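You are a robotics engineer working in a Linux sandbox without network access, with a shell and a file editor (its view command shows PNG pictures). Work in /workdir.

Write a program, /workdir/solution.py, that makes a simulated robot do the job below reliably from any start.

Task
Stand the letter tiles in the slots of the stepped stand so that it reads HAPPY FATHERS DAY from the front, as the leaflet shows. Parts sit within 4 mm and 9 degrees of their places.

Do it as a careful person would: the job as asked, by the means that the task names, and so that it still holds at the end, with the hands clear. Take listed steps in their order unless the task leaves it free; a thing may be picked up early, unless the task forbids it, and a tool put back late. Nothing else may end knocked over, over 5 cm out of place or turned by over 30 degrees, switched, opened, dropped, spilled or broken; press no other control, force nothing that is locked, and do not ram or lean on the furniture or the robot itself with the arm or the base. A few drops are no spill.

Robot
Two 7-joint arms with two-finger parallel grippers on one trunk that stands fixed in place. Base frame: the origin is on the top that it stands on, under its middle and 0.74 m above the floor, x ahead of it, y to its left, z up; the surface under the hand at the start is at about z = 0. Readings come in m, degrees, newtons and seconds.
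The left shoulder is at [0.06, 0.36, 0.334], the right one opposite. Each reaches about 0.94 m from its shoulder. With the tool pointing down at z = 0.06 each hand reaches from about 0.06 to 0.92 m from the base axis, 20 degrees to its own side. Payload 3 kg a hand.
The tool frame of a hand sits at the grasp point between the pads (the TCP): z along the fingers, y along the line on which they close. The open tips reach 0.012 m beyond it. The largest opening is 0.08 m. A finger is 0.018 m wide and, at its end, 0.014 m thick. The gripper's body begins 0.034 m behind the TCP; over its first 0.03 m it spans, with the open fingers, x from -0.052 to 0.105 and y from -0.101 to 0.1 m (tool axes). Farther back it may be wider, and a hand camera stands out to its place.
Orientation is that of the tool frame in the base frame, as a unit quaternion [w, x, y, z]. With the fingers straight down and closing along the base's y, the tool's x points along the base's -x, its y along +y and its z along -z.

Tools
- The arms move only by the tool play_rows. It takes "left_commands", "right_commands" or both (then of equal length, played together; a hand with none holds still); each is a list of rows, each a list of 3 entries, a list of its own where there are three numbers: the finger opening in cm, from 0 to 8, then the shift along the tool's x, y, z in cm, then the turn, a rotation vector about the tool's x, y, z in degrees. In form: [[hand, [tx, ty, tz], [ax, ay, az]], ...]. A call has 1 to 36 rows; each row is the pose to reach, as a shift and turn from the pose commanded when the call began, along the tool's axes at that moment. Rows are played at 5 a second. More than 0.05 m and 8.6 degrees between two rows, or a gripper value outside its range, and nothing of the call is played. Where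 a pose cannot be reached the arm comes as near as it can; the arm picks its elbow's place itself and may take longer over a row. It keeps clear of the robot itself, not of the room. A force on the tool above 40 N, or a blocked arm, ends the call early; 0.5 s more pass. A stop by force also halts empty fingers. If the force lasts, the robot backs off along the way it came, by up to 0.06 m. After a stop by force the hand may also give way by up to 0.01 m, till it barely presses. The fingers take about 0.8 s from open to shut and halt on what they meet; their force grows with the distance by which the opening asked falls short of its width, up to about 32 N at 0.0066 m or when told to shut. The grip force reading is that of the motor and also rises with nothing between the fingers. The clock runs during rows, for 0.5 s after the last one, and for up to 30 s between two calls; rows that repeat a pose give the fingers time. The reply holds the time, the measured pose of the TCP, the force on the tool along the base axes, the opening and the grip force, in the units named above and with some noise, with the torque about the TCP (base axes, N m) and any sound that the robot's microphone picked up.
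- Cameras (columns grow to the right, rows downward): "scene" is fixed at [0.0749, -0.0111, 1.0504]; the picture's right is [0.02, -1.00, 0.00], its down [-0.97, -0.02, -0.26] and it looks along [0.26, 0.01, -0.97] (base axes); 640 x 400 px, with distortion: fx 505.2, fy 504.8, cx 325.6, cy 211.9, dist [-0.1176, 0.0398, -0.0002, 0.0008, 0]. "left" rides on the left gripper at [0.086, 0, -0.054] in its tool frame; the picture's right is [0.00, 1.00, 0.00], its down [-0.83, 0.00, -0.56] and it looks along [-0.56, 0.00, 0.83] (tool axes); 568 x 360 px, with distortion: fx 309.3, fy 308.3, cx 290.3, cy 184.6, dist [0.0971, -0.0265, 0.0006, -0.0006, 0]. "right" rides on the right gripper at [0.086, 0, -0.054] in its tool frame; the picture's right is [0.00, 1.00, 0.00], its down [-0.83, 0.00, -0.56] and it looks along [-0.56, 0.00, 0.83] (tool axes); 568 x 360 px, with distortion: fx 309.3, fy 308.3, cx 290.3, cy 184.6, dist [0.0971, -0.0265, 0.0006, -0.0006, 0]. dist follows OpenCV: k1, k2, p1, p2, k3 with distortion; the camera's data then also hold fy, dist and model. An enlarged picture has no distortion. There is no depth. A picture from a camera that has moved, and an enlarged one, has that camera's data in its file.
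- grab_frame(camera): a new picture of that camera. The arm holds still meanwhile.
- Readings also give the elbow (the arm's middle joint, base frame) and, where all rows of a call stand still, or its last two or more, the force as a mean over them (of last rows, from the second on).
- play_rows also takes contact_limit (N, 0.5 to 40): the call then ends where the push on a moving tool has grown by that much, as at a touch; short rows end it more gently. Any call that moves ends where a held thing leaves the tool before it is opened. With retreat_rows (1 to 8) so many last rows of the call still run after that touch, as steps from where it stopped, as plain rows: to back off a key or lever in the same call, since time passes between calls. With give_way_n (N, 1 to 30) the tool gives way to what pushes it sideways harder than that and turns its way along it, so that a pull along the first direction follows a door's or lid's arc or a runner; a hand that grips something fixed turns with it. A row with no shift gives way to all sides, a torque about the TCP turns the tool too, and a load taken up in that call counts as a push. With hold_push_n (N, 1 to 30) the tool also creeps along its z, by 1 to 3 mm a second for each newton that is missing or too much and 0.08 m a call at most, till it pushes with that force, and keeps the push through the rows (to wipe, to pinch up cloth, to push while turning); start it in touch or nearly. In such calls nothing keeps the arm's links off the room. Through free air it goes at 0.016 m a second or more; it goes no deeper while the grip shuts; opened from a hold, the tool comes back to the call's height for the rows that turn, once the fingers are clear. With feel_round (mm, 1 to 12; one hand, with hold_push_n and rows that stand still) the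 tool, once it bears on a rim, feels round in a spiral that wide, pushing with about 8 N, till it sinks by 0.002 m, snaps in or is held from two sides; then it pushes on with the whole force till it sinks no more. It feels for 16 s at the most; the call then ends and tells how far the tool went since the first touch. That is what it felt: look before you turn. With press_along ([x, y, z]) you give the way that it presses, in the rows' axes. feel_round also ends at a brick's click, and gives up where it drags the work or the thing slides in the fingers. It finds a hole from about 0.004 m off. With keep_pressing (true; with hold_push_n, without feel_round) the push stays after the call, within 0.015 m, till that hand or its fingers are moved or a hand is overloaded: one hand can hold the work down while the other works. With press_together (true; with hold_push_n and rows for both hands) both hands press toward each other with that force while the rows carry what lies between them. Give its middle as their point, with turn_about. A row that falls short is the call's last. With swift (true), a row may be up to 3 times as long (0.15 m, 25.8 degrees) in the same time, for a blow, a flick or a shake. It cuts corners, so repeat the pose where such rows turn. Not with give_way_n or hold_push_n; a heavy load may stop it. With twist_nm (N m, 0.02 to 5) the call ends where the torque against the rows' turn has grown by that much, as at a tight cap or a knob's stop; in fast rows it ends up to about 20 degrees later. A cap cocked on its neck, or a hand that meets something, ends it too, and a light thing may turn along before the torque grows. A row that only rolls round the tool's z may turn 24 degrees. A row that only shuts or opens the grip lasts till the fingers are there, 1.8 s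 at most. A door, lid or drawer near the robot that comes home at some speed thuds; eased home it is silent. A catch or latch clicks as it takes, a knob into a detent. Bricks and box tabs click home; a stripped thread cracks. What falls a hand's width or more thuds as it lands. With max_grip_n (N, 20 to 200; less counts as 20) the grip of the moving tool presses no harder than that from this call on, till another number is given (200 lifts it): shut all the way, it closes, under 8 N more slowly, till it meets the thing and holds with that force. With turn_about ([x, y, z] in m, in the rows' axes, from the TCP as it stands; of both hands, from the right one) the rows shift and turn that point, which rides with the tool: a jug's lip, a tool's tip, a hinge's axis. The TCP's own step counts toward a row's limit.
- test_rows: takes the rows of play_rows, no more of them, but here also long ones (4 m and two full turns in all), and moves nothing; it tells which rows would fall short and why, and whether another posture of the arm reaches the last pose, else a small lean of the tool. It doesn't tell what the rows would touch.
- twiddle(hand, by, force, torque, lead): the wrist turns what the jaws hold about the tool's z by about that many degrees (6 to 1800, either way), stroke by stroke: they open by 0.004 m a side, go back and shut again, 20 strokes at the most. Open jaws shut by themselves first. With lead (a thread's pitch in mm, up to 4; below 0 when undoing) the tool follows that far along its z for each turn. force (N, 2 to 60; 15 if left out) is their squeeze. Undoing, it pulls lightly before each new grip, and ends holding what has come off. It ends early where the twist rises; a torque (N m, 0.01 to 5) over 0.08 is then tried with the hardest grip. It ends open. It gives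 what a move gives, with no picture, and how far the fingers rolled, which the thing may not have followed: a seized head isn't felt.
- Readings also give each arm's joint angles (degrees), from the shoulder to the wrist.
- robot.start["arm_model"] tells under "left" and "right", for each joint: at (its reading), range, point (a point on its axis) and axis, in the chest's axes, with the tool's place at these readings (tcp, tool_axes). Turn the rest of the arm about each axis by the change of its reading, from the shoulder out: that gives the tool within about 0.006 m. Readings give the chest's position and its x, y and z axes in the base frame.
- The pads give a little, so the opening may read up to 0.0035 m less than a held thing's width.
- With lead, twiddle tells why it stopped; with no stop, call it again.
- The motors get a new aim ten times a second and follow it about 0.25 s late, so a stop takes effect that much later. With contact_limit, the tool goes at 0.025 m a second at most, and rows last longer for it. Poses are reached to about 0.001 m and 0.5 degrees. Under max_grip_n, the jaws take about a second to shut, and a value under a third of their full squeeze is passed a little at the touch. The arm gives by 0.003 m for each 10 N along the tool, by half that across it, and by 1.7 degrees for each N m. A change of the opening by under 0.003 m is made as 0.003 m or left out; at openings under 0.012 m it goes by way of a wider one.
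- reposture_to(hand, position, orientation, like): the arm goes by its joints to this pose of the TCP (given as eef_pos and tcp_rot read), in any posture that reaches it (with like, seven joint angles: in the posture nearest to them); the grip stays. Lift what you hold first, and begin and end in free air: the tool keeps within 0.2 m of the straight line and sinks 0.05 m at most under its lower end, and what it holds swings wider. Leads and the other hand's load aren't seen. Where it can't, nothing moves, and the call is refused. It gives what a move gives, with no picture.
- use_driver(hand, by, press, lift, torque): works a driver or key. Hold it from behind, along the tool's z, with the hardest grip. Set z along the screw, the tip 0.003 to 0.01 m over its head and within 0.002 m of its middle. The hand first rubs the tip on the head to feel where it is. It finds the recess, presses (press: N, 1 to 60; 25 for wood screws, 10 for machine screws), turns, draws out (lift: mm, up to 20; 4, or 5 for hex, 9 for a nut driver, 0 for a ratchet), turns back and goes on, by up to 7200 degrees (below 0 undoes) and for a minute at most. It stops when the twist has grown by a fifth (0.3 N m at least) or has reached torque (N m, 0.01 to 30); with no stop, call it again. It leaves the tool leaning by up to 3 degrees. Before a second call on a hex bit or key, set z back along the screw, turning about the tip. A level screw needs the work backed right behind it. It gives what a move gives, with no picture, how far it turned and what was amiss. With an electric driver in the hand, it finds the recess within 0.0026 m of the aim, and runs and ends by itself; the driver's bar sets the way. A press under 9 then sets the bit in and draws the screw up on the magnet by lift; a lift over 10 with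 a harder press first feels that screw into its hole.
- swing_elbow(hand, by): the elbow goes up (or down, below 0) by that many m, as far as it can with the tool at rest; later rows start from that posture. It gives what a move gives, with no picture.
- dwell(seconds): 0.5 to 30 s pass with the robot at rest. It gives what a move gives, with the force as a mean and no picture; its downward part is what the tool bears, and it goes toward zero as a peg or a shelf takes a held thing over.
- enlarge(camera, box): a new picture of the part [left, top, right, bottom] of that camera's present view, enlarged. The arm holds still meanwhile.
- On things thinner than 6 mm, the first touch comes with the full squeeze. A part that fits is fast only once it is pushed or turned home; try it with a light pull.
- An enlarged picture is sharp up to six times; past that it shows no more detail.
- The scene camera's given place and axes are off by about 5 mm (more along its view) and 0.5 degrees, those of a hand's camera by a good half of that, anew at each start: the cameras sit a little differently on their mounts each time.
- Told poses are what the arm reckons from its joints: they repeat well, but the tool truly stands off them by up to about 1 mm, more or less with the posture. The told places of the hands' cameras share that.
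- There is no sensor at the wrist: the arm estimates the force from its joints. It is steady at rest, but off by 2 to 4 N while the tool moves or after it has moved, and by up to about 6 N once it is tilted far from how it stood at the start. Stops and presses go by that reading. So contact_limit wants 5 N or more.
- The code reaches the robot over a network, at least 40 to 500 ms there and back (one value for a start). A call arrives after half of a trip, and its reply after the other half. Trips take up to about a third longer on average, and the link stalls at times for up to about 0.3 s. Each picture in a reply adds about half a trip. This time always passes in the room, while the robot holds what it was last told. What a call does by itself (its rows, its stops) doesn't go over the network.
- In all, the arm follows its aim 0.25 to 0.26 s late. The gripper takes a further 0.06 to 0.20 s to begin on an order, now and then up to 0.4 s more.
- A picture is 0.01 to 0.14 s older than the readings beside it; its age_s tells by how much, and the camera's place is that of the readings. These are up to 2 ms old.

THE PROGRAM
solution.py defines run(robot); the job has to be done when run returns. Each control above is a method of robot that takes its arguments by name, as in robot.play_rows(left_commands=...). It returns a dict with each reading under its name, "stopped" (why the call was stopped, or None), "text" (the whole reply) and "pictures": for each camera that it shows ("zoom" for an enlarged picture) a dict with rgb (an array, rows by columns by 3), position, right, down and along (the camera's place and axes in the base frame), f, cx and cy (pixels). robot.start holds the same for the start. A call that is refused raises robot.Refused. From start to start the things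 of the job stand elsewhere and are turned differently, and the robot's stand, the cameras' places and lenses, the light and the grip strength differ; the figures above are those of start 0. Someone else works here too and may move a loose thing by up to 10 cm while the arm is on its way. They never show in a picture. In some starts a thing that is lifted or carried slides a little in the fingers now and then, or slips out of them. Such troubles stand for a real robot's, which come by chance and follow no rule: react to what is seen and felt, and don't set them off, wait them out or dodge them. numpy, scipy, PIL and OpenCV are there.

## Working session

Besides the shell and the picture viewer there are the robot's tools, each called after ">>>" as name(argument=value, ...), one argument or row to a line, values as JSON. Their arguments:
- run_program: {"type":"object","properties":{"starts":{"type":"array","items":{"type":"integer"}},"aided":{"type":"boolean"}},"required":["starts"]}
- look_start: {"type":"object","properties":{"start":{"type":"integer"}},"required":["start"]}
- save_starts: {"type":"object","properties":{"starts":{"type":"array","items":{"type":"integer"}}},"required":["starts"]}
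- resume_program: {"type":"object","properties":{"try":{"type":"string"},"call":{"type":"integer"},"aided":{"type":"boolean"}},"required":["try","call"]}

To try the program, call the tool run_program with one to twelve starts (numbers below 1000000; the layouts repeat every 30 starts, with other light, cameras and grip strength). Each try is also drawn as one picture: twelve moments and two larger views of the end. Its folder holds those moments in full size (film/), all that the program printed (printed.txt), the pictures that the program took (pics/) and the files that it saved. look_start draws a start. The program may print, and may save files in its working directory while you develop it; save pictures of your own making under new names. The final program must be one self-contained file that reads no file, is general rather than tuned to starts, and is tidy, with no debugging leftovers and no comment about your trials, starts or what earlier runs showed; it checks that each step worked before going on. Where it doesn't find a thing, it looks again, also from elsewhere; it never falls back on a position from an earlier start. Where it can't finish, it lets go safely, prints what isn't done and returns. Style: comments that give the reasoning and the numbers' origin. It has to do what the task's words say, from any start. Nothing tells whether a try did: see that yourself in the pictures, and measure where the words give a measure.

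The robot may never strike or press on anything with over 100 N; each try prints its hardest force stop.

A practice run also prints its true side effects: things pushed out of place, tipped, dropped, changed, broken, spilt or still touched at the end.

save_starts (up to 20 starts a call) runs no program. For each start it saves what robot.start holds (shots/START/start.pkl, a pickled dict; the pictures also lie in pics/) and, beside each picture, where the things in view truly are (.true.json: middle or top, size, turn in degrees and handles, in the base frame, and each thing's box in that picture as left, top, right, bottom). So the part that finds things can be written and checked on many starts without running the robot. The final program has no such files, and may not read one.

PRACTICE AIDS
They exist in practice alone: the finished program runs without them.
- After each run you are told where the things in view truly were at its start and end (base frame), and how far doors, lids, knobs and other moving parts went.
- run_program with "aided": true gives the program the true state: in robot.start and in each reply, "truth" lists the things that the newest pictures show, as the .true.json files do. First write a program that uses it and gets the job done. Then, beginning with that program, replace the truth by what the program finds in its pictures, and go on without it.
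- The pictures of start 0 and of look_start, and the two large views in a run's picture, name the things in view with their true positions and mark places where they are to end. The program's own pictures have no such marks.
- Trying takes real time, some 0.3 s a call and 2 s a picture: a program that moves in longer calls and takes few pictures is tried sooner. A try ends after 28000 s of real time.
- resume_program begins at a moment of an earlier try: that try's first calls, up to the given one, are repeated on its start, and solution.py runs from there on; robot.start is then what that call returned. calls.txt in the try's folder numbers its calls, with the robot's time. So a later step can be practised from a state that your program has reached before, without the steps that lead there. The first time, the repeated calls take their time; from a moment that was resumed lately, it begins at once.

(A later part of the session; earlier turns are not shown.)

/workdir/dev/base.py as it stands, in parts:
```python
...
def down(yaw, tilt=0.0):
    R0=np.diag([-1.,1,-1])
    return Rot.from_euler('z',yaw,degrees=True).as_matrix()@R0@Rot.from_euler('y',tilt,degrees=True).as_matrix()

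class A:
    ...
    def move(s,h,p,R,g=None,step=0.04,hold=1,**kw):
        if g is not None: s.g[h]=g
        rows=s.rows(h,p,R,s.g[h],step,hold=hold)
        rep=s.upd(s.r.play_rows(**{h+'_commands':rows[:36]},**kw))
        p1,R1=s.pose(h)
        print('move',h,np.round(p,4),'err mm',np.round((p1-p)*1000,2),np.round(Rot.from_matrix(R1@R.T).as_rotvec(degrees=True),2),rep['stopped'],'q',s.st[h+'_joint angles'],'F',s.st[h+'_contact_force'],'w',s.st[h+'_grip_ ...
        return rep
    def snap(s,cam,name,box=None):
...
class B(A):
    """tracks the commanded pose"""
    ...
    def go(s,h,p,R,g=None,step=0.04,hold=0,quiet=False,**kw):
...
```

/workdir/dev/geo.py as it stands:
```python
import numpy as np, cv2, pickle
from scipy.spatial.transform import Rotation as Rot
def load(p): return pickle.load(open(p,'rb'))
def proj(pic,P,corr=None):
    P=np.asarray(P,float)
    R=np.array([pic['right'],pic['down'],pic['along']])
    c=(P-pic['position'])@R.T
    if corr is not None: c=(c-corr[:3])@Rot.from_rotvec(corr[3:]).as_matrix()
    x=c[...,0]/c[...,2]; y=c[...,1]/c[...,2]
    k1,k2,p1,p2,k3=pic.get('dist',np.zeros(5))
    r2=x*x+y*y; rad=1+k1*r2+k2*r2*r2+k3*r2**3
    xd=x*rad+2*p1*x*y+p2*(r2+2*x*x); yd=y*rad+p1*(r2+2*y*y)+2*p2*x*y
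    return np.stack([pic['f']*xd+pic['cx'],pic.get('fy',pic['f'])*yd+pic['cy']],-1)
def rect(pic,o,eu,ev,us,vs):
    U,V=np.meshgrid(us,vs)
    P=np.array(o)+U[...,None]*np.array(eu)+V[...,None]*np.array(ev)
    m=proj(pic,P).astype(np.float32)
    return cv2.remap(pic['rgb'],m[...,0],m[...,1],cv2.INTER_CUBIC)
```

>>> run_program(
  starts=[1,3,5,8,9,10],
  aided=true,
)

```text
start 1: the program ran to its end; ended at 218 s after 145 calls; force stops 0; side effects: none; picture: runs/008_start1/film.png
truly, at the start (base frame, m): letter stand middle [0.28, -0.012, 0.039], turned -8.0 degrees; letter tile middle [0.25, 0.218, 0.027], turned -90.0 degrees; letter tile middle [0.335, -0.301, 0.027], turned -90.0 degrees; letter tile middle [0.42, 0.311, 0.027], turned -90.0 degrees; letter tile middle [0.25, -0.27, 0.027], turned -90.0 degrees; letter tile middle [0.25, 0.28, 0.027], turned -90.0 degrees; letter tile middle [0.25, -0.208, 0.027], turned -90.0 degrees; letter tile middle [0.335, 0.218, 0.027], turned -90.0 degrees; letter tile middle [0.335, -0.239, 0.027], turned -90.0 degrees; letter tile middle [0.335, 0.28, 0.027], turned -90.0 degrees; letter tile middle [0.42, -0.239, 0.027], turned -90.0 degrees; letter tile middle [0.335, 0.342, 0.027], turned -90.0 degrees; letter tile middle [0.25, -0.332, 0.027], turned -90.0 degrees; letter tile middle [0.42, 0.249, 0.027], turned -90.0 degrees; letter tile middle [0.25, 0.342, 0.027], turned -90.0 degrees; letter tile middle [0.42, -0.301, 0.027], turned -90.0 degrees
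truly, at the end (base frame, m): letter stand middle [0.28, -0.012, 0.039], turned -8.0 degrees; letter tile middle [0.25, 0.218, 0.027], turned -90.0 degrees; letter tile middle [0.335, -0.3, 0.027], turned -90.0 degrees; letter tile middle [0.42, 0.311, 0.027], turned -90.0 degrees; letter tile middle [0.25, -0.27, 0.027], turned -90.0 degrees; letter tile middle [0.25, 0.28, 0.027], turned -90.0 degrees; letter tile middle [0.25, -0.208, 0.027], turned -90.0 degrees; letter tile middle [0.335, 0.218, 0.027], turned -90.0 degrees; letter tile middle [0.335, -0.239, 0.027], turned -90.0 degrees; letter tile middle [0.335, 0.28, 0.027], turned -90.0 degrees; letter tile middle [0.42, -0.238, 0.027], turned -90.0 degrees; letter tile middle [0.335, 0.342, 0.027], turned -90.0 degrees; letter tile middle [0.25, -0.332, 0.027], turned -90.0 degrees; letter tile middle [0.419, 0.249, 0.027], turned -90.0 degrees; letter tile middle [0.25, 0.342, 0.027], turned -90.0 degrees; letter tile middle [0.42, -0.3, 0.027], turned -90.0 degrees
1 right 0.053 0.0312 [(array([ -0.,   1., -25.]), -90.0, 0)]
2 right 0.047 0.0315 [(array([  1.,   1., -19.]), -90.0, 0)]
3 right 0.053 0.0312 [(array([ -0.,   0., -26.]), -90.0, 0)]
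4 right 0.047 0.0315 [(array([ -1.,   0., -19.]), -90.0, 0)]
5 right 0.053 0.0312 [(array([ -0.,   1., -25.]), -90.0, 0)]
6 right 0.047 0.0312 [(array([  0.,   0., -23.]), -90.0, 0)]
go right [ 0.335 -0.239  0.048] err [-0.4 -0.2  1.4] [0.  0.  0.1] stopped in row 5 (right hand): the force on the tool changed by as much as was asked; the commanded pose now lies on the row's line, as far along as the tool got q [-64.5, -33.7, 111.1, 163.2, 84.6, 31.3, -33.4] w 0.0312 t 97.7 {}
7 right 0.053 0.0312 [(array([  0.,   1., -25.]), -90.0, 0)]
8 left 0.047 0.0315 [(array([  0.,  -0., -20.]), -90.0, 0)]
9 left 0.053 0.0312 [(array([ -0.,   1., -26.]), -90.0, 0)]
10 MISSED [0.335 0.28  0.027]
11 MISSED [0.335 0.342 0.027]
12 left 0.047 0.0315 [(array([ -1.,  -0., -21.]), -90.0, 0)]
go left [0.42  0.249 0.048] err [ 0.4 -0.3  6.3] [-0.2  0.  -0.2] stopped in row 5 (left hand): the force on the tool changed by as much as was asked; the commanded pose now lies on the row's line, as far along as the tool got q [138.8, -20.4, -133.4, 154.7, -53.3, 18.1, 55.3] w 0.0315 t 177.6 {}
13 left 0.053 0.0312 [(array([  0.,  -0., -26.]), -90.0, 0)]
14 left 0.047 0.0315 [(array([ -1.,  -0., -20.]), -90.0, 0)]

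start 3: the program ran to its end; ended at 280 s after 157 calls; force stops 0; side effects: none; picture: runs/008_start3/film.png
truly, at the start (base frame, m): letter stand middle [0.332, -0.095, 0.039], turned 120.0 degrees; letter tile middle [0.25, 0.118, 0.027], turned -90.0 degrees; letter tile middle [0.335, -0.401, 0.027], turned -90.0 degrees; letter tile middle [0.42, 0.211, 0.027], turned -90.0 degrees; letter tile middle [0.25, -0.37, 0.027], turned -90.0 degrees; letter tile middle [0.25, 0.18, 0.027], turned -90.0 degrees; letter tile middle [0.25, -0.308, 0.027], turned -90.0 degrees; letter tile middle [0.335, 0.118, 0.027], turned -90.0 degrees; letter tile middle [0.335, -0.339, 0.027], turned -90.0 degrees; letter tile middle [0.335, 0.18, 0.027], turned -90.0 degrees; letter tile middle [0.42, -0.339, 0.027], turned -90.0 degrees; letter tile middle [0.335, 0.242, 0.027], turned -90.0 degrees; letter tile middle [0.25, -0.432, 0.027], turned -90.0 degrees; letter tile middle [0.42, 0.149, 0.027], turned -90.0 degrees; letter tile middle [0.25, 0.242, 0.027], turned -90.0 degrees; letter tile middle [0.42, -0.401, 0.027], turned -90.0 degrees
truly, at the end (base frame, m): letter stand middle [0.332, -0.095, 0.039], turned 120.0 degrees; letter tile middle [0.25, 0.118, 0.027], turned -90.0 degrees; letter tile middle [0.336, -0.402, 0.027], turned -90.0 degrees; letter tile middle [0.42, 0.211, 0.027], turned -90.0 degrees; letter tile middle [0.25, 0.18, 0.027], turned -90.0 degrees; letter tile middle [0.334, 0.118, 0.027], turned -90.0 degrees; letter tile middle [0.335, -0.339, 0.027], turned -90.0 degrees; letter tile middle [0.335, 0.18, 0.027], turned -90.0 degrees; letter tile middle [0.419, -0.339, 0.027], turned -90.0 degrees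; letter tile middle [0.334, 0.243, 0.027], turned -90.0 degrees; letter tile middle [0.421, 0.148, 0.027], turned -90.0 degrees; letter tile middle [0.25, 0.242, 0.027], turned -90.0 degrees; letter tile middle [0.42, -0.402, 0.027], turned -90.0 degrees; picture board middle [0.345, 0.645, 0.004], turned -90.0 degrees; window disc middle [0.305, 0.498, 0.008], turned 90.0 degrees; window disc middle [0.36, 0.473, 0.008], turned 90.0 degrees
1 right 0.053 0.0311 [(array([  1.,  -0., -25.]), -90.0, 0)]
2 right 0.047 0.0311 [(array([  1.,   1., -20.]), -90.0, 0)]
3 right 0.053 0.0307 [(array([  0.,   0., -32.]), -90.0, 0)]
go right [ 0.42  -0.339  0.054] err [-0.4 -0.1  5.7] [ 0.   0.  -0.2] stopped in row 5 (right hand): the force on the tool changed by as much as was asked; the commanded pose now lies on the row's line, as far along as the tool got q [-89.0, -41.9, 109.3, 154.5, 79.1, 39.8, -49.5] w 0.0307 t 59.9 {}
4 right 0.047 0.0311 [(array([ -1.,   0., -20.]), -90.0, 0)]
5 right 0.053 0.0311 [(array([ -0.,  -0., -25.]), -90.0, 0)]
6 right 0.047 0.0311 [(array([  0.,  -0., -20.]), -90.0, 0)]
7 right 0.053 0.0307 [(array([ -1.,   0., -29.]), -90.0, 0)]
go right [ 0.42  -0.339  0.054] err [0.3 0.  2.6] [-0.1  0.2  0.3] stopped in row 5 (right hand): the force on the tool changed by as much as was asked; the commanded pose now lies on the row's line, as far along as the tool got q [-102.4, -26.1, 120.5, 155.8, 65.8, 24.4, -43.4] w 0.0307 t 133.8 {}
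8 left 0.047 0.0311 [(array([ -1.,   0., -19.]), -90.0, 0)]
9 left 0.053 0.0311 [(array([ -1.,   0., -25.]), -90.0, 0)]
10 left 0.047 0.0311 [(array([ -2.,  -0., -20.]), -90.0, 0)]
11 left 0.053 0.0311 [(array([ -2.,   1., -25.]), -90.0, 0)]
12 left 0.047 0.0311 [(array([ -1.,   1., -20.]), -90.0, 0)]
13 left 0.053 0.0307 [(array([ -0.,   1., -30.]), -90.0, 0)]
go left [0.42  0.211 0.054] err [1.6 0.5 3.9] [ 0.   0.  -0.2] stopped in row 5 (left hand): the force on the tool changed by as much as was asked; the commanded pose now lies on the row's line, as far along as the tool got q [68.5, 17.0, -37.3, 154.1, 40.3, 15.8, -7.0] w 0.0307 t 253.1 {}
14 left 0.047 0.0311 [(array([  0.,   0., -20.]), -90.0, 0)]

start 5: the program ran to its end; ended at 220 s after 135 calls; force stops 2, the hardest at 56 N; side effects: none; picture: runs/008_start5/film.png
truly, at the start (base frame, m): letter stand middle [0.304, -0.059, 0.039], turned -17.0 degrees; letter tile middle [0.25, 0.168, 0.027], turned -90.0 degrees; letter tile middle [0.335, -0.351, 0.027], turned -90.0 degrees; letter tile middle [0.42, 0.261, 0.027], turned -90.0 degrees; letter tile middle [0.25, -0.32, 0.027], turned -90.0 degrees; letter tile middle [0.25, 0.23, 0.027], turned -90.0 degrees; letter tile middle [0.25, -0.258, 0.027], turned -90.0 degrees; letter tile middle [0.335, 0.168, 0.027], turned -90.0 degrees; letter tile middle [0.335, -0.289, 0.027], turned -90.0 degrees; letter tile middle [0.335, 0.23, 0.027], turned -90.0 degrees; letter tile middle [0.42, -0.289, 0.027], turned -90.0 degrees; letter tile middle [0.335, 0.292, 0.027], turned -90.0 degrees; letter tile middle [0.25, -0.382, 0.027], turned -90.0 degrees; letter tile middle [0.42, 0.199, 0.027], turned -90.0 degrees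; letter tile middle [0.25, 0.292, 0.027], turned -90.0 degrees; letter tile middle [0.42, -0.351, 0.027], turned -90.0 degrees
truly, at the end (base frame, m): letter stand middle [0.304, -0.059, 0.039], turned -17.0 degrees; letter tile middle [0.25, 0.168, 0.027], turned -90.0 degrees; letter tile middle [0.335, -0.352, 0.027], turned -90.0 degrees; letter tile middle [0.42, 0.261, 0.027], turned -90.0 degrees; letter tile middle [0.25, -0.32, 0.027], turned -90.0 degrees; letter tile middle [0.25, 0.23, 0.027], turned -90.0 degrees; letter tile middle [0.25, -0.258, 0.027], turned -90.0 degrees; letter tile middle [0.327, 0.156, 0.018], turned 140.0 degrees; letter tile middle [0.334, -0.286, 0.031], turned -90.0 degrees; letter tile middle [0.335, 0.231, 0.027], turned -90.0 degrees; letter tile middle [0.386, -0.195, 0.004], turned 178.0 degrees; letter tile middle [0.335, 0.292, 0.027], turned -90.0 degrees; letter tile middle [0.42, 0.199, 0.027], turned -90.0 degrees; letter tile middle [0.25, 0.292, 0.027], turned -90.0 degrees; letter tile middle [0.37, -0.096, 0.072], turned -31.0 degrees; window disc middle [0.305, 0.548, 0.008], turned 90.0 degrees
[  1.,  -3., -19.]), -90.0, 2)]
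go right [ 0.335 -0.289  0.048] err [-0.3  0.3  7. ] [0.  0.1 0.1] stopped in row 5 (right hand): the force on the tool changed by as much as was asked; the commanded pose now lies on the row's line, as far along as the tool got q [-64.6, -40.3, 105.4, 166.0, 88.3, 38.7, -42.7] w 0.0314 t 38.4 {}
go right [ 0.36 -0.05  0.18] err [ 3.930e+01 -1.557e+02 -1.000e-01] [ -0.4  -0.  -45.6] stopped in row 4 (right hand): the held thing left the tool; the commanded pose is now the measured one q [-44.2, -42.6, 75.5, 155.9, 54.7, 53.0, -38.6] w 0.0 t 48.2 {'heard': 'thud'}
3 right 0.053 0.0 []
go right [ 0.42  -0.351  0.16 ] err [-40.8 204.3  13.2] [ 0.2  0.2 47.5] stopped in row 3 (right hand): the held thing left the tool; the commanded pose is now the measured one q [-37.4, -37.9, 77.5, 154.5, 52.8, 49.4, -51.3] w 0.0 t 63.7 {}
4 right 0.047 0.0 []
5 right 0.053 0.0314 [(array([  1.,  -1., -25.]), -90.0, 4)]
go right [ 0.335 -0.289  0.047] err [ 1.   0.4 13.4] [ 0.3 -0.2 -0.1] stopped in row 4 (right hand): the force on the tool passed its limit at 56 N (the readings are from after the stop); the commanded pose is now the measured one q [-68.8, -27.3, 106.0, 166.9, 80.8, 26.7, -40.4] w 0.0466 t 89.8 {}
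go right [ 0.335 -0.289  0.047] err [ 2.8  1.7 13.9] [ 1.  -0.1  0.1] stopped in row 2 (right hand): the force on the tool passed its limit at 50 N (the readings are from after the stop); the commanded pose is now the measured one q [-69.2, -26.9, 105.7, 166.6, 80.7, 26.9, -40.9] w 0.0448 t 91.1 {}
6 right 0.047 0.0 [(array([ -1.,   3., -38.]), -90.0, 17)]
7 MISSED [ 0.42  -0.289  0.027]
8 left 0.047 0.0314 [(array([ -0.,  -1., -19.]), -90.0, 1)]
go left [0.335 0.168 0.16 ] err [-0.5  0.  -0.4] [-0.1  0.  -0.5] stopped in row 9 (left hand): the held thing left the tool; the commanded pose is now the measured one q [32.2, -17.1, 3.2, 167.6, 2.0, 29.3, 33.2] w 0.0 t 145.0 {'heard': 'thud'}
9 left 0.053 0.0 []
10 left 0.047 0.0314 [(array([  0.,   1., -20.]), -90.0, 0)]
11 MISSED [0.335 0.292 0.027]
12 left 0.047 0.0314 [(array([  1.,   0., -20.]), -90.0, 0)]
13 left 0.053 0.031 [(array([ -0.,  -0., -30.]), -90.0, 0)]
go left [0.42  0.261 0.054] err [ 0.  -0.5 10.2] [-0.2  0.3 -0.1] stopped in row 5 (left hand): the force on the tool changed by as much as was asked; the commanded pose now lies on the row's line, as far along as the tool got q [70.3, 15.3, -45.2, 157.1, 42.6, 16.4, -15.4] w 0.031 t 206.2 {}
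14 MISSED [0.335 0.168 0.027]

start 8: the program ran to its end; ended at 276 s after 149 calls; force stops 1, the hardest at 40 N; side effects: none; picture: runs/008_start8/film.png
truly, at the start (base frame, m): letter stand middle [0.341, 0.032, 0.039], turned -54.0 degrees; letter tile middle [0.25, 0.268, 0.027], turned -90.0 degrees; letter tile middle [0.335, -0.251, 0.027], turned -90.0 degrees; letter tile middle [0.42, 0.361, 0.027], turned -90.0 degrees; letter tile middle [0.25, -0.22, 0.027], turned -90.0 degrees; letter tile middle [0.25, 0.33, 0.027], turned -90.0 degrees; letter tile middle [0.25, -0.158, 0.027], turned -90.0 degrees; letter tile middle [0.335, 0.268, 0.027], turned -90.0 degrees; letter tile middle [0.335, -0.189, 0.027], turned -90.0 degrees; letter tile middle [0.335, 0.33, 0.027], turned -90.0 degrees; letter tile middle [0.42, -0.189, 0.027], turned -90.0 degrees; letter tile middle [0.335, 0.392, 0.027], turned -90.0 degrees; letter tile middle [0.25, -0.282, 0.027], turned -90.0 degrees; letter tile middle [0.42, 0.299, 0.027], turned -90.0 degrees; letter tile middle [0.25, 0.392, 0.027], turned -90.0 degrees; letter tile middle [0.42, -0.251, 0.027], turned -90.0 degrees
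truly, at the end (base frame, m): letter stand middle [0.341, 0.032, 0.039], turned -54.0 degrees; letter tile middle [0.25, 0.268, 0.027], turned -90.0 degrees; letter tile middle [0.334, -0.251, 0.027], turned -90.0 degrees; letter tile middle [0.439, 0.363, 0.018], turned -91.0 degrees; letter tile middle [0.25, -0.22, 0.027], turned -90.0 degrees; letter tile middle [0.25, 0.33, 0.027], turned -90.0 degrees; letter tile middle [0.25, -0.158, 0.027], turned -90.0 degrees; letter tile middle [0.334, 0.267, 0.027], turned -90.0 degrees; letter tile middle [0.335, -0.188, 0.027], turned -90.0 degrees; letter tile middle [0.334, 0.329, 0.027], turned -90.0 degrees; letter tile middle [0.42, -0.188, 0.027], turned -90.0 degrees; letter tile middle [0.335, 0.392, 0.027], turned -90.0 degrees; letter tile middle [0.25, -0.282, 0.027], turned -90.0 degrees; letter tile middle [0.42, 0.299, 0.027], turned -90.0 degrees; letter tile middle [0.407, -0.202, 0.03], turned 94.0 degrees; window disc middle [0.36, 0.623, 0.008], turned 90.0 degrees
1 right 0.053 0.031 [(array([  0.,   0., -26.]), -90.0, 0)]
2 right 0.047 0.0312 [(array([  0.,   1., -20.]), -90.0, 0)]
3 right 0.053 0.031 [(array([  0.,   0., -26.]), -90.0, 0)]
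go right [ 0.36 -0.05  0.18] err [  40.5 -136.4    0.6] [  0.1  -0.1 -47.5] stopped in row 3 (right hand): the held thing left the tool; the commanded pose is now the measured one q [-27.3, -22.1, 59.1, 157.3, 31.1, 38.6, -17.9] w 0.0 t 74.8 {'heard': 'thud'}
4 right 0.047 0.0 []
5 right 0.053 0.0308 [(array([  0.,   0., -30.]), -90.0, 0)]
go right [ 0.335 -0.251  0.054] err [-0.1 -0.3  2.6] [ 0.1 -0.1  0.2] stopped in row 5 (right hand): the force on the tool changed by as much as was asked; the commanded pose now lies on the row's line, as far along as the tool got q [-63.9, -31.5, 108.0, 164.7, 82.2, 30.1, -34.1] w 0.0308 t 99.1 {}
6 right 0.047 0.0312 [(array([ -1.,  -0., -20.]), -90.0, 0)]
go right [ 0.42  -0.189  0.053] err [0.4 0.1 5.5] [-0.1  0.2 -0.3] stopped in row 4 (right hand): the force on the tool passed its limit at 40 N (the readings are from after the stop); the commanded pose is now the measured one q [-83.4, -30.9, 120.9, 149.4, 64.2, 29.4, -19.3] w 0.0462 t 124.3 {}
7 right 0.053 0.0308 [(array([ -1.,   1., -30.]), -90.0, 2)]
go right [ 0.42  -0.189  0.054] err [1.4 0.8 4.1] [ 0.1 -0.1  0. ] stopped in row 5 (right hand): the force on the tool changed by as much as was asked; the commanded pose now lies on the row's line, as far along as the tool got q [-86.1, -28.7, 123.4, 149.7, 62.1, 27.0, -18.4] w 0.0308 t 137.2 {}
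go left [0.42  0.361 0.069] err [ 1.3  1.6 -0.1] [-0.1  0.   0. ] stopped in row 4 (left hand): the held thing left the tool; the commanded pose is now the measured one q [4.6, 7.0, -4.2, 162.2, 3.1, 10.8, -2.6] w 0.0 t 161.3 {}
8 left 0.047 0.0 []
9 left 0.053 0.031 [(array([  0.,   0., -26.]), -90.0, 0)]
10 left 0.047 0.0312 [(array([  0.,  -0., -21.]), -90.0, 0)]
11 left 0.053 0.031 [(array([  0.,   1., -28.]), -90.0, 0)]
12 left 0.047 0.0312 [(array([  1.,   0., -20.]), -90.0, 1)]
13 MISSED [0.42  0.361 0.027]
14 left 0.047 0.0312 [(array([ -0.,  -0., -20.]), -90.0, 0)]

start 9: the program ran to its end; ended at 245 s after 157 calls; force stops 0; side effects: none; picture: runs/008_start9/film.png
truly, at the start (base frame, m): letter stand middle [0.305, 0.037, 0.039], turned -159.0 degrees; letter tile middle [0.25, 0.218, 0.027], turned -90.0 degrees; letter tile middle [0.335, -0.301, 0.027], turned -90.0 degrees; letter tile middle [0.42, 0.311, 0.027], turned -90.0 degrees; letter tile middle [0.25, -0.27, 0.027], turned -90.0 degrees; letter tile middle [0.25, 0.28, 0.027], turned -90.0 degrees; letter tile middle [0.25, -0.208, 0.027], turned -90.0 degrees; letter tile middle [0.335, 0.218, 0.027], turned -90.0 degrees; letter tile middle [0.335, -0.239, 0.027], turned -90.0 degrees; letter tile middle [0.335, 0.28, 0.027], turned -90.0 degrees; letter tile middle [0.42, -0.239, 0.027], turned -90.0 degrees; letter tile middle [0.335, 0.342, 0.027], turned -90.0 degrees; letter tile middle [0.25, -0.332, 0.027], turned -90.0 degrees; letter tile middle [0.42, 0.249, 0.027], turned -90.0 degrees; letter tile middle [0.25, 0.342, 0.027], turned -90.0 degrees; letter tile middle [0.42, -0.301, 0.027], turned -90.0 degrees
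truly, at the end (base frame, m): letter stand middle [0.305, 0.037, 0.039], turned -159.0 degrees; letter tile middle [0.25, 0.218, 0.027], turned -90.0 degrees; letter tile middle [0.335, -0.3, 0.027], turned -90.0 degrees; letter tile middle [0.419, 0.31, 0.027], turned -90.0 degrees; letter tile middle [0.25, -0.27, 0.027], turned -90.0 degrees; letter tile middle [0.25, 0.28, 0.027], turned -90.0 degrees; letter tile middle [0.25, -0.208, 0.027], turned -90.0 degrees; letter tile middle [0.334, 0.218, 0.027], turned -90.0 degrees; letter tile middle [0.335, -0.239, 0.027], turned -90.0 degrees; letter tile middle [0.335, 0.28, 0.027], turned -90.0 degrees; letter tile middle [0.42, -0.239, 0.027], turned -90.0 degrees; letter tile middle [0.335, 0.342, 0.027], turned -90.0 degrees; letter tile middle [0.25, -0.332, 0.027], turned -90.0 degrees; letter tile middle [0.42, 0.249, 0.027], turned -90.0 degrees; letter tile middle [0.25, 0.342, 0.027], turned -90.0 degrees; letter tile middle [0.42, -0.3, 0.027], turned -90.0 degrees
1 right 0.053 0.0313 [(array([  0.,  -1., -26.]), -90.0, 0)]
2 right 0.047 0.0313 [(array([  1.,  -0., -20.]), -90.0, 0)]
3 right 0.053 0.0313 [(array([  1.,  -0., -26.]), -90.0, 0)]
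4 right 0.047 0.0313 [(array([  1.,  -0., -20.]), -90.0, 0)]
5 right 0.053 0.0313 [(array([  0.,  -1., -26.]), -90.0, 0)]
6 right 0.047 0.0313 [(array([  1.,  -1., -20.]), -90.0, 0)]
7 right 0.053 0.0313 [(array([  1.,  -2., -25.]), -90.0, 0)]
8 left 0.047 0.0313 [(array([  0.,   1., -19.]), -90.0, 0)]
9 left 0.053 0.0313 [(array([ -1.,   0., -26.]), -90.0, 0)]
10 left 0.047 0.0313 [(array([  0.,  -1., -21.]), -90.0, 0)]
11 left 0.053 0.0313 [(array([ -0.,   0., -26.]), -90.0, 0)]
12 left 0.047 0.0313 [(array([  0.,  -0., -19.]), -90.0, 0)]
13 left 0.053 0.0313 [(array([ -1.,   0., -25.]), -90.0, 0)]
14 left 0.047 0.0313 [(array([ -1.,  -1., -20.]), -90.0, 0)]

start 10: the program ran to its end; ended at 271 s after 157 calls; force stops 0; side effects: none; picture: runs/008_start10/film.png
truly, at the start (base frame, m): letter stand middle [0.344, 0.009, 0.039], turned -81.0 degrees; letter tile middle [0.25, 0.218, 0.027], turned -90.0 degrees; letter tile middle [0.335, -0.301, 0.027], turned -90.0 degrees; letter tile middle [0.42, 0.311, 0.027], turned -90.0 degrees; letter tile middle [0.25, -0.27, 0.027], turned -90.0 degrees; letter tile middle [0.25, 0.28, 0.027], turned -90.0 degrees; letter tile middle [0.25, -0.208, 0.027], turned -90.0 degrees; letter tile middle [0.335, 0.218, 0.027], turned -90.0 degrees; letter tile middle [0.335, -0.239, 0.027], turned -90.0 degrees; letter tile middle [0.335, 0.28, 0.027], turned -90.0 degrees; letter tile middle [0.42, -0.239, 0.027], turned -90.0 degrees; letter tile middle [0.335, 0.342, 0.027], turned -90.0 degrees; letter tile middle [0.25, -0.332, 0.027], turned -90.0 degrees; letter tile middle [0.42, 0.249, 0.027], turned -90.0 degrees; letter tile middle [0.25, 0.342, 0.027], turned -90.0 degrees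; letter tile middle [0.42, -0.301, 0.027], turned -90.0 degrees
truly, at the end (base frame, m): letter stand middle [0.344, 0.009, 0.039], turned -81.0 degrees; letter tile middle [0.25, 0.218, 0.027], turned -90.0 degrees; letter tile middle [0.335, -0.301, 0.027], turned -90.0 degrees; letter tile middle [0.421, 0.311, 0.027], turned -90.0 degrees; letter tile middle [0.25, -0.27, 0.027], turned -90.0 degrees; letter tile middle [0.25, 0.28, 0.027], turned -90.0 degrees; letter tile middle [0.25, -0.208, 0.027], turned -90.0 degrees; letter tile middle [0.335, 0.218, 0.027], turned -90.0 degrees; letter tile middle [0.334, -0.239, 0.027], turned -90.0 degrees; letter tile middle [0.335, 0.281, 0.027], turned -90.0 degrees; letter tile middle [0.42, -0.238, 0.027], turned -90.0 degrees; letter tile middle [0.335, 0.343, 0.027], turned -90.0 degrees; letter tile middle [0.25, -0.332, 0.027], turned -90.0 degrees; letter tile middle [0.42, 0.249, 0.027], turned -90.0 degrees; letter tile middle [0.25, 0.342, 0.027], turned -90.0 degrees; letter tile middle [0.419, -0.301, 0.027], turned -90.0 degrees
1 right 0.053 0.031 [(array([  0.,   0., -26.]), -90.0, 0)]
2 right 0.047 0.0313 [(array([ -0.,   0., -20.]), -90.0, 0)]
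3 right 0.053 0.031 [(array([ -0.,   0., -26.]), -90.0, 0)]
4 right 0.047 0.0313 [(array([ -2.,   0., -20.]), -90.0, 0)]
5 right 0.053 0.031 [(array([ -0.,  -0., -26.]), -90.0, 0)]
6 right 0.047 0.031 [(array([ -1.,   0., -24.]), -90.0, 0)]
go right [ 0.335 -0.239  0.048] err [-0.2 -0.2  2.9] [-0.2  0.   0.1] stopped in row 5 (right hand): the force on the tool changed by as much as was asked; the commanded pose now lies on the row's line, as far along as the tool got q [-64.0, -33.6, 110.5, 163.3, 83.7, 31.3, -32.7] w 0.031 t 111.9 {}
7 right 0.053 0.031 [(array([ -0.,  -0., -27.]), -90.0, 0)]
8 left 0.047 0.031 [(array([ -0.,  -1., -22.]), -90.0, 0)]
9 left 0.053 0.031 [(array([ -1.,   0., -26.]), -90.0, 0)]
10 left 0.047 0.0313 [(array([  0.,   0., -20.]), -90.0, 0)]
11 left 0.053 0.031 [(array([ -1.,  -0., -26.]), -90.0, 0)]
12 left 0.047 0.0313 [(array([ -1.,  -0., -20.]), -90.0, 0)]
13 left 0.053 0.031 [(array([  1.,  -0., -26.]), -90.0, 0)]
14 left 0.047 0.0313 [(array([ -0.,  -0., -20.]), -90.0, 0)]
```

```bash
cd /workdir
cd dev; cat > ba.py <<'E'
from geo import *
from scipy.optimize import least_squares
from scipy.ndimage import map_coordinates, gaussian_filter1d
np.set_printoptions(precision=3,suppress=True,linewidth=200)
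pics=[load(f'../runs/006_start0/v{k:02d}.pkl')['pic'] for k in range(10)]+[load(f'../runs/006_start0/{k}.pkl')['pic'] for k in ('z02','z09')]
vid=list(range(10))+[1,8]
# geometry: pitch, a, b, z0..2, v0..2, L/2, step
g0=np.array([.04,.0167,.0047,.078,.048,.018,.037,-.009,-.055,.147,.046])
def model(g):
    pitch,a,b=g[:3]; P=[];N=[];kind=[]
    for r,n in enumerate((5,7,3)):
        for i in range(n):
            u=(i-(n-1)/2)*pitch; v=g[6+r]; z=g[3+r]-0.001
            for s in(-1,1):
                for t in np.linspace(-.8,.8,7): P.append([u+t*a,v+s*b,z]);N.append([0,s,0]);kind.append(0)
                for t in (-.5,0,.5): P.append([u+s*a,v+t*b,z]);N.append([s,0,0]);kind.append(0)
        vc=(1-r)*g[10]
        for s in(-1,1):
            for t in np.linspace(-.8,.4,6): P.append([s*g[9],vc+t*g[10]/2,g[3+r]]);N.append([s,0,0]);kind.append(1)
        for t in np.linspace(-.9,.9,20): P.append([t*g[9],vc-g[10]/2,g[3+r]]);N.append([0,-1,0]);kind.append(1)
    for t in np.linspace(-.9,.9,20): P.append([t*g[9],1.5*g[10],g[3]]);N.append([0,1,0]);kind.append(1)
    return np.array(P),np.array(N,float),np.array(kind)
def world(P,s):
    return P@Rot.from_euler('z',s[2]).as_matrix().T+[s[0],s[1],0]
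x=np.r_[0.363,-0.005,np.radians(82.6),np.zeros(6),g0,np.zeros(60)]
def corr(x,k): return x[3:9]+x[20+6*vid[k]:26+6*vid[k]]
def visible(P,c,g):
    t=np.linspace(0.02,0.6,60)[:,None,None]; Q=P+(c-P)*t
    h=np.where(Q[...,1]>.023,.078,np.where(Q[...,1]>-.023,.048,.018))
    return ~((abs(Q[...,0])<.147)&(abs(Q[...,1])<.069)&(Q[...,2]<h-0.0012)).any(0)
for it,reach in enumerate([.004,.003,.002,.0012,.001,.001]):
    P,N,kind=model(x[9:20]); obs=[]
    for k,pic in enumerate(pics):
        W=world(P,x); D=np.cross(N,[0,0,1.])
        p=proj(pic,W,corr(x,k)); t=proj(pic,world(P+D*1e-3,x),corr(x,k))-p; o=proj(pic,world(P+N*1e-3,x),corr(x,k))-p
        t/=np.linalg.norm(t,axis=1)[:,None]; n=np.c_[-t[:,1],t[:,0]]; n*=np.sign((n*o).sum(1))[:,None]
        sc=pic['f']/np.linalg.norm(W-pic['position'],axis=1)
        R=max(2,reach*np.median(sc)); s=np.arange(-R,R+.01,.25)
        q=p[:,None]+s[None,:,None]*n[:,None]
        im=pic['rgb'].astype(float)
        prof=np.stack([sum(map_coordinates(im[...,c],[q[...,1]+e*t[:,1:],q[...,0]+e*t[:,:1]],order=1) for e in(-1,0,1))/3 for c in range(3)],-1)
        gr=gaussian_filter1d(prof,2.5,axis=1,order=1)*4
        sco=np.where(kind[:,None]==0,gr[...,0],np.linalg.norm(gr,axis=2)/1.7)
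        j=sco.argmax(1); jj=np.clip(j,1,len(s)-2); i=np.arange(len(j))
        a,b,c=sco[i,jj-1],sco[i,jj],sco[i,jj+1]; off=s[jj]+.25*np.clip(.5*(a-c)/np.minimum(a-2*b+c,-1e-6),-1,1)
        cl=(pic['position']-[x[0],x[1],0])@Rot.from_euler('z',x[2]).as_matrix()
        ray=cl-P; steep=((ray*N).sum(1)<ray[:,2])|(kind==1)
        ok=(j==jj)&(b>4)&(p[:,0]>5)&(p[:,0]<562)&(p[:,1]>5)&(p[:,1]<(265 if k<10 else 350))&visible(P,cl,x[9:20])&steep
        obs.append((ok,p+off[:,None]*n,n,1 if k<10 else 3))
    def res(x,raw=False):
        P,N,kind=model(x[9:20]); W=world(P,x); r=[]
        for k,(ok,m,n,sg) in enumerate(obs): r.append(((proj(pics[k],W[ok],corr(x,k))-m[ok])*n[ok]).sum(1)/sg)
        if raw: return r
        return np.concatenate(r+[(x[20:].reshape(-1,6)/[4e-4,4e-4,4e-4,1e-3,1e-3,1e-3]).ravel()*.3,(x[9:20]-g0)/(1e-5 if it<2 else 1e-2)])
    x=least_squares(res,x,loss='soft_l1',f_scale=.3,x_scale=1e-3,max_nfev=15).x
    print(it,x[:2]*1000,np.degrees(x[2]),'mount',x[3:6]*1000,np.degrees(x[6:9]),'geo',x[9:20]*1000)
print([ (len(r),round(float(np.median(abs(r))),2)) for r in res(x,True)])
print(x[20:].reshape(-1,6)*[1000,1000,1000,57.3,57.3,57.3])
pickle.dump(x,open('ba.pkl','wb'))
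E
time python3 ba.py
```

```text
0 [363.388  -4.24 ] 82.50279414836471 mount [ 2.119 -0.54  -1.797] [ 0.039  0.059 -0.095] geo [ 40.009  16.733   4.747  76.148  48.036  19.147  37.764  -8.279 -54.502 147.001  46.011]
1 [363.423  -4.041] 82.49702936527281 mount [ 2.38  -0.516 -2.34 ] [ 0.043  0.068 -0.099] geo [ 40.013  16.73    4.768  76.057  47.999  19.297  37.905  -8.182 -54.448 146.999  46.   ]
2 [363.152  -4.271] 82.22349038040434 mount [ 2.645 -0.315 -3.821] [0.    0.086 0.14 ] geo [ 39.97   16.731   4.775  77.614  49.593  21.647  38.024  -8.006 -54.001 146.648  45.884]
3 [363.146  -4.268] 82.22707045321296 mount [ 2.639 -0.341 -3.788] [-0.003  0.088  0.137] geo [ 39.969  16.73    4.775  77.585  49.563  21.621  38.022  -8.005 -53.998 146.643  45.882]
4 [363.144  -4.268] 82.22809035599923 mount [ 2.636 -0.358 -3.766] [-0.005  0.088  0.136] geo [ 39.971  16.731   4.776  77.552  49.529  21.587  38.021  -8.006 -54.001 146.648  45.883]
5 [363.144  -4.268] 82.22814630071358 mount [ 2.636 -0.358 -3.766] [-0.005  0.088  0.136] geo [ 39.971  16.731   4.776  77.552  49.529  21.587  38.021  -8.006 -54.001 146.648  45.883]
[(416, 0.17), (406, 0.15), (393, 0.11), (377, 0.09), (351, 0.12), (298, 0.14), (358, 0.09), (388, 0.11), (289, 0.18), (339, 0.13), (58, 0.15), (37, 0.71)]
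[[-0.064  0.007 -0.081  0.012 -0.034 -0.028]
 [-0.102 -0.034 -0.127  0.011 -0.049 -0.011]
 [ 0.067  0.172 -0.137  0.083 -0.17  -0.117]
 [-0.227  0.009 -0.068 -0.028 -0.163 -0.042]
 [ 0.031  0.04  -0.2    0.125 -0.002 -0.011]
 [ 0.17   0.085  0.206  0.026  0.052  0.011]
 [ 0.019  0.018  0.272 -0.069  0.114  0.05 ]
 [ 0.193 -0.174  0.297 -0.184  0.028  0.025]
 [-0.022 -0.522 -0.146 -0.272  0.008  0.049]
 [-0.065  0.224  0.068  0.045  0.155  0.029]]
real	0m15.030s
user	0m14.792s
sys	0m0.375s
```

```bash
cd /workdir
cat dev/base.py > solution.py; cat >> solution.py <<'E'

def run(robot):
    a=B(robot); h='right'
    def test(h,p,R):
        p0,R0=a.cmd[h]
        rows=[[4.2,list(map(float,R0.T@(np.array(p)-p0)*100)),list(map(float,Rot.from_matrix(R0.T@R).as_rotvec(degrees=True)))]]
        print(p,robot.test_rows(**{h+'_commands':rows})['text'][34:130])
    a.go('left',[0.38,0.30,0.36],down(0,0),quiet=True)
    a.go('left',[0.38,0.13,0.34],down(-90,-50),quiet=True)
    a.go(h,[0.40,-0.15,0.27],down(0,0),g=3.2,hold=1,quiet=True)
    a.snap('left','side',[130,10,450,260])
    a.go(h,[0.38,-0.15,0.27],down(90,0),quiet=True)
    a.snap('left','front',[130,10,450,260])
    a.go('left',[0.35,0.62,0.36],down(0,0),quiet=True)
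    a.go(h,[0.33,0.0,0.42],down(0,25),g=8,quiet=True)
    a.snap(h,'top')
    a.go(h,[0.40,0.0,0.45],down(0,0),quiet=True)
    a.snap(h,'far')
    print([ (t['name'],t['centre'],t['size'],t['yaw'],t['tilt'],t['foot_top_z']) for t in a.rep['truth'] if 'tile' not in t['name']])
    a.go(h,[0.33,0.0,0.3],down(179,5),quiet=True)
    a.snap(h,'mast')
    a.go(h,[0.25,0.0,0.2],down(90,0),quiet=True)
    for p in [(0.15,0,0.05),(0.10,0,0.05),(0.05,0,0.05),(0.0,0,0.05),(0.05,0,0.2),(0.0,0,0.3)]: test(h,p,down(90,0))
    # slot depth: the Y tile into the top row's middle slot
    R=down(0,0)
    a.go(h,[0.42,-0.301,0.14],R,g=4.4,quiet=True); a.go(h,[0.42,-0.301,0.047],R,step=0.02,hold=1); a.go(h,[0.42,-0.301,0.047],R,g=0,hold=2,quiet=True)
    a.snap(h,'inrack')
    a.go(h,[0.42,-0.301,0.18],R,quiet=True)
    th=np.radians(82.23); s=np.array([0.36314,-0.00427])+0.038*np.array([-np.sin(th),np.cos(th)])
    a.go(h,[0.38,-0.15,0.18],down(86),quiet=True); R=down(172.23)
    a.go(h,[*s,0.18],R,quiet=True); a.go(h,[*s,0.132],R,quiet=True); a.snap(h,'hover'); a.snap(h,'hoverz',[150,130,430,330])
    a.go(h,[*s,0.105],R,step=0.005,contact_limit=6)
    a.snap(h,'seated')
    a.go(h,a.cmd[h][0],R,g=4.4,hold=1,quiet=True); a.go(h,[*s,0.15],R,quiet=True); a.snap(h,'after')
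    print([ (t['centre'],t['yaw'],t['tilt'],t['foot_top_z']) for t in a.rep['truth'] if 'tile' in t['name'] and t['centre'][2]>.04])
E
```

```text
(no output)
```

>>> run_program(
  starts=[0],
  aided=true,
)

```text
start 0: the program ran to its end; ended at 46 s after 35 calls; force stops 0; side effects: none; picture: runs/009_start0/film.png
truly, at the start (base frame, m): letter stand middle [0.363, -0.005, 0.039], turned 83.0 degrees; letter tile middle [0.25, 0.218, 0.027], turned -90.0 degrees; letter tile middle [0.335, -0.301, 0.027], turned -90.0 degrees; letter tile middle [0.42, 0.311, 0.027], turned -90.0 degrees; letter tile middle [0.25, -0.27, 0.027], turned -90.0 degrees; letter tile middle [0.25, 0.28, 0.027], turned -90.0 degrees; letter tile middle [0.25, -0.208, 0.027], turned -90.0 degrees; letter tile middle [0.335, 0.218, 0.027], turned -90.0 degrees; letter tile middle [0.335, -0.239, 0.027], turned -90.0 degrees; letter tile middle [0.335, 0.28, 0.027], turned -90.0 degrees; letter tile middle [0.42, -0.239, 0.027], turned -90.0 degrees; letter tile middle [0.335, 0.342, 0.027], turned -90.0 degrees; letter tile middle [0.25, -0.332, 0.027], turned -90.0 degrees; letter tile middle [0.42, 0.249, 0.027], turned -90.0 degrees; letter tile middle [0.25, 0.342, 0.027], turned -90.0 degrees; letter tile middle [0.42, -0.301, 0.027], turned -90.0 degrees
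truly, at the end (base frame, m): letter stand middle [0.363, -0.005, 0.039], turned 83.0 degrees; letter tile middle [0.25, 0.218, 0.027], turned -90.0 degrees; letter tile middle [0.42, 0.311, 0.027], turned -90.0 degrees; letter tile middle [0.25, 0.28, 0.027], turned -90.0 degrees; letter tile middle [0.25, -0.208, 0.027], turned -90.0 degrees; letter tile middle [0.335, 0.218, 0.027], turned -90.0 degrees; letter tile middle [0.335, 0.28, 0.027], turned -90.0 degrees; letter tile middle [0.335, 0.342, 0.027], turned -90.0 degrees; letter tile middle [0.42, 0.249, 0.027], turned -90.0 degrees; letter tile middle [0.25, 0.342, 0.027], turned -90.0 degrees; letter tile middle [0.325, 0.0, 0.089], turned 82.0 degrees; leaflet middle [0.604, -0.088, 0.133], turned -94.0 degrees; window disc middle [0.36, 0.573, 0.008], turned 90.0 degrees; window disc middle [0.305, 0.598, 0.008], turned 90.0 degrees; window disc middle [0.31, 0.54, 0.008], turned 90.0 degrees; nose cone middle [0.437, 0.577, 0.007], turned -110.0 degrees
[('letter stand', [0.363, -0.005, 0.039], [0.294, 0.138, 0.078], 83.0, 0, [0.0, 0.078])]
(0.15, 0, 0.05) 
(0.1, 0, 0.05)  (row 1: the arm would meet the robot's body; short by 0.025 m and 0.0 degrees; no clear posture
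(0.05, 0, 0.05)  (row 1: the arm would meet the robot's body; short by 0.077 m and 0.0 degrees; no clear posture
(0.0, 0, 0.05)  (row 1: the arm would meet the robot's body; short by 0.126 m and 0.0 degrees; no clear posture
(0.05, 0, 0.2)  (row 1: the arm would meet the robot's body; short by 0.039 m and 0.0 degrees; no clear posture
(0.0, 0, 0.3)  (row 1: the arm would meet the robot's body; short by 0.079 m and 0.0 degrees; no clear posture
go right [ 0.42  -0.301  0.047] err [-0.1  0.4 -0.2] [0.1 0.  0.1] None q [4.8, 12.5, 3.2, 160.6, -5.3, 6.9, 13.1] w 0.0437 t 31.5 {}
go right [0.3255 0.0009 0.105 ] err [ 0.  -0.3  3.8] [ 0.1  0.1 -0.3] stopped in row 6 (right hand): the force on the tool changed by as much as was asked; the commanded pose now lies on the row's line, as far along as the tool got q [41.9, 8.9, 11.1, 147.5, -3.9, 23.8, -115.6] w 0.0311 t 43.4 {}
[([0.325, 0.0, 0.089], 82.0, 0, [0.067, 0.111])]
```

```bash
cd /workdir/dev; cat > m3.py <<'E'
from geo import *
d='../runs/009_start0/'
out=[]
for n,ax in (('side',0),('front',1)):
    D=load(d+n+'.pkl'); st=D['st']; q=st['right_tcp_rot']; R=Rot.from_quat([q[1],q[2],q[3],q[0]]).as_matrix(); p=np.array(st['right_eef_pos'])
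    us=np.arange(-0.15,0.15,0.0005); vs=np.arange(-0.19,0.03,0.0005)
    im=rect(D['pic'],p,R[:,ax],R[:,2],us,vs)[:,:,::-1].copy()
    for u in np.arange(-0.14,0.141,0.02): x=int(round((u+.15)/.0005)); im[::4,x]=(0,0,255) if abs(u)>1e-6 else (0,255,0)
    for v in np.arange(-0.18,0.021,0.02): y=int(round((v+.19)/.0005)); im[y,::4]=(0,0,255) if abs(v)>1e-6 else (0,255,0)
    out.append(im); print(R.T@(D['pic']['position']-p))
top=np.hstack(out)
L=lambda n: cv2.resize(cv2.imread(d+n+'.png'),(600,380))
cv2.imwrite('../pics/a.png',np.vstack([top,np.hstack([L('top'),L('mast')]),np.hstack([L('hover'),L('after')])]))
E
python3 m3.py; ls ../runs/009_start0/pics | head -5
```

```text
[ 0.01995324  0.37663569 -0.03704676]
[-0.37679636 -0.00187368 -0.03809636]
000_left.json
000_left.png
000_right.json
000_right.png
000_scene.json
```

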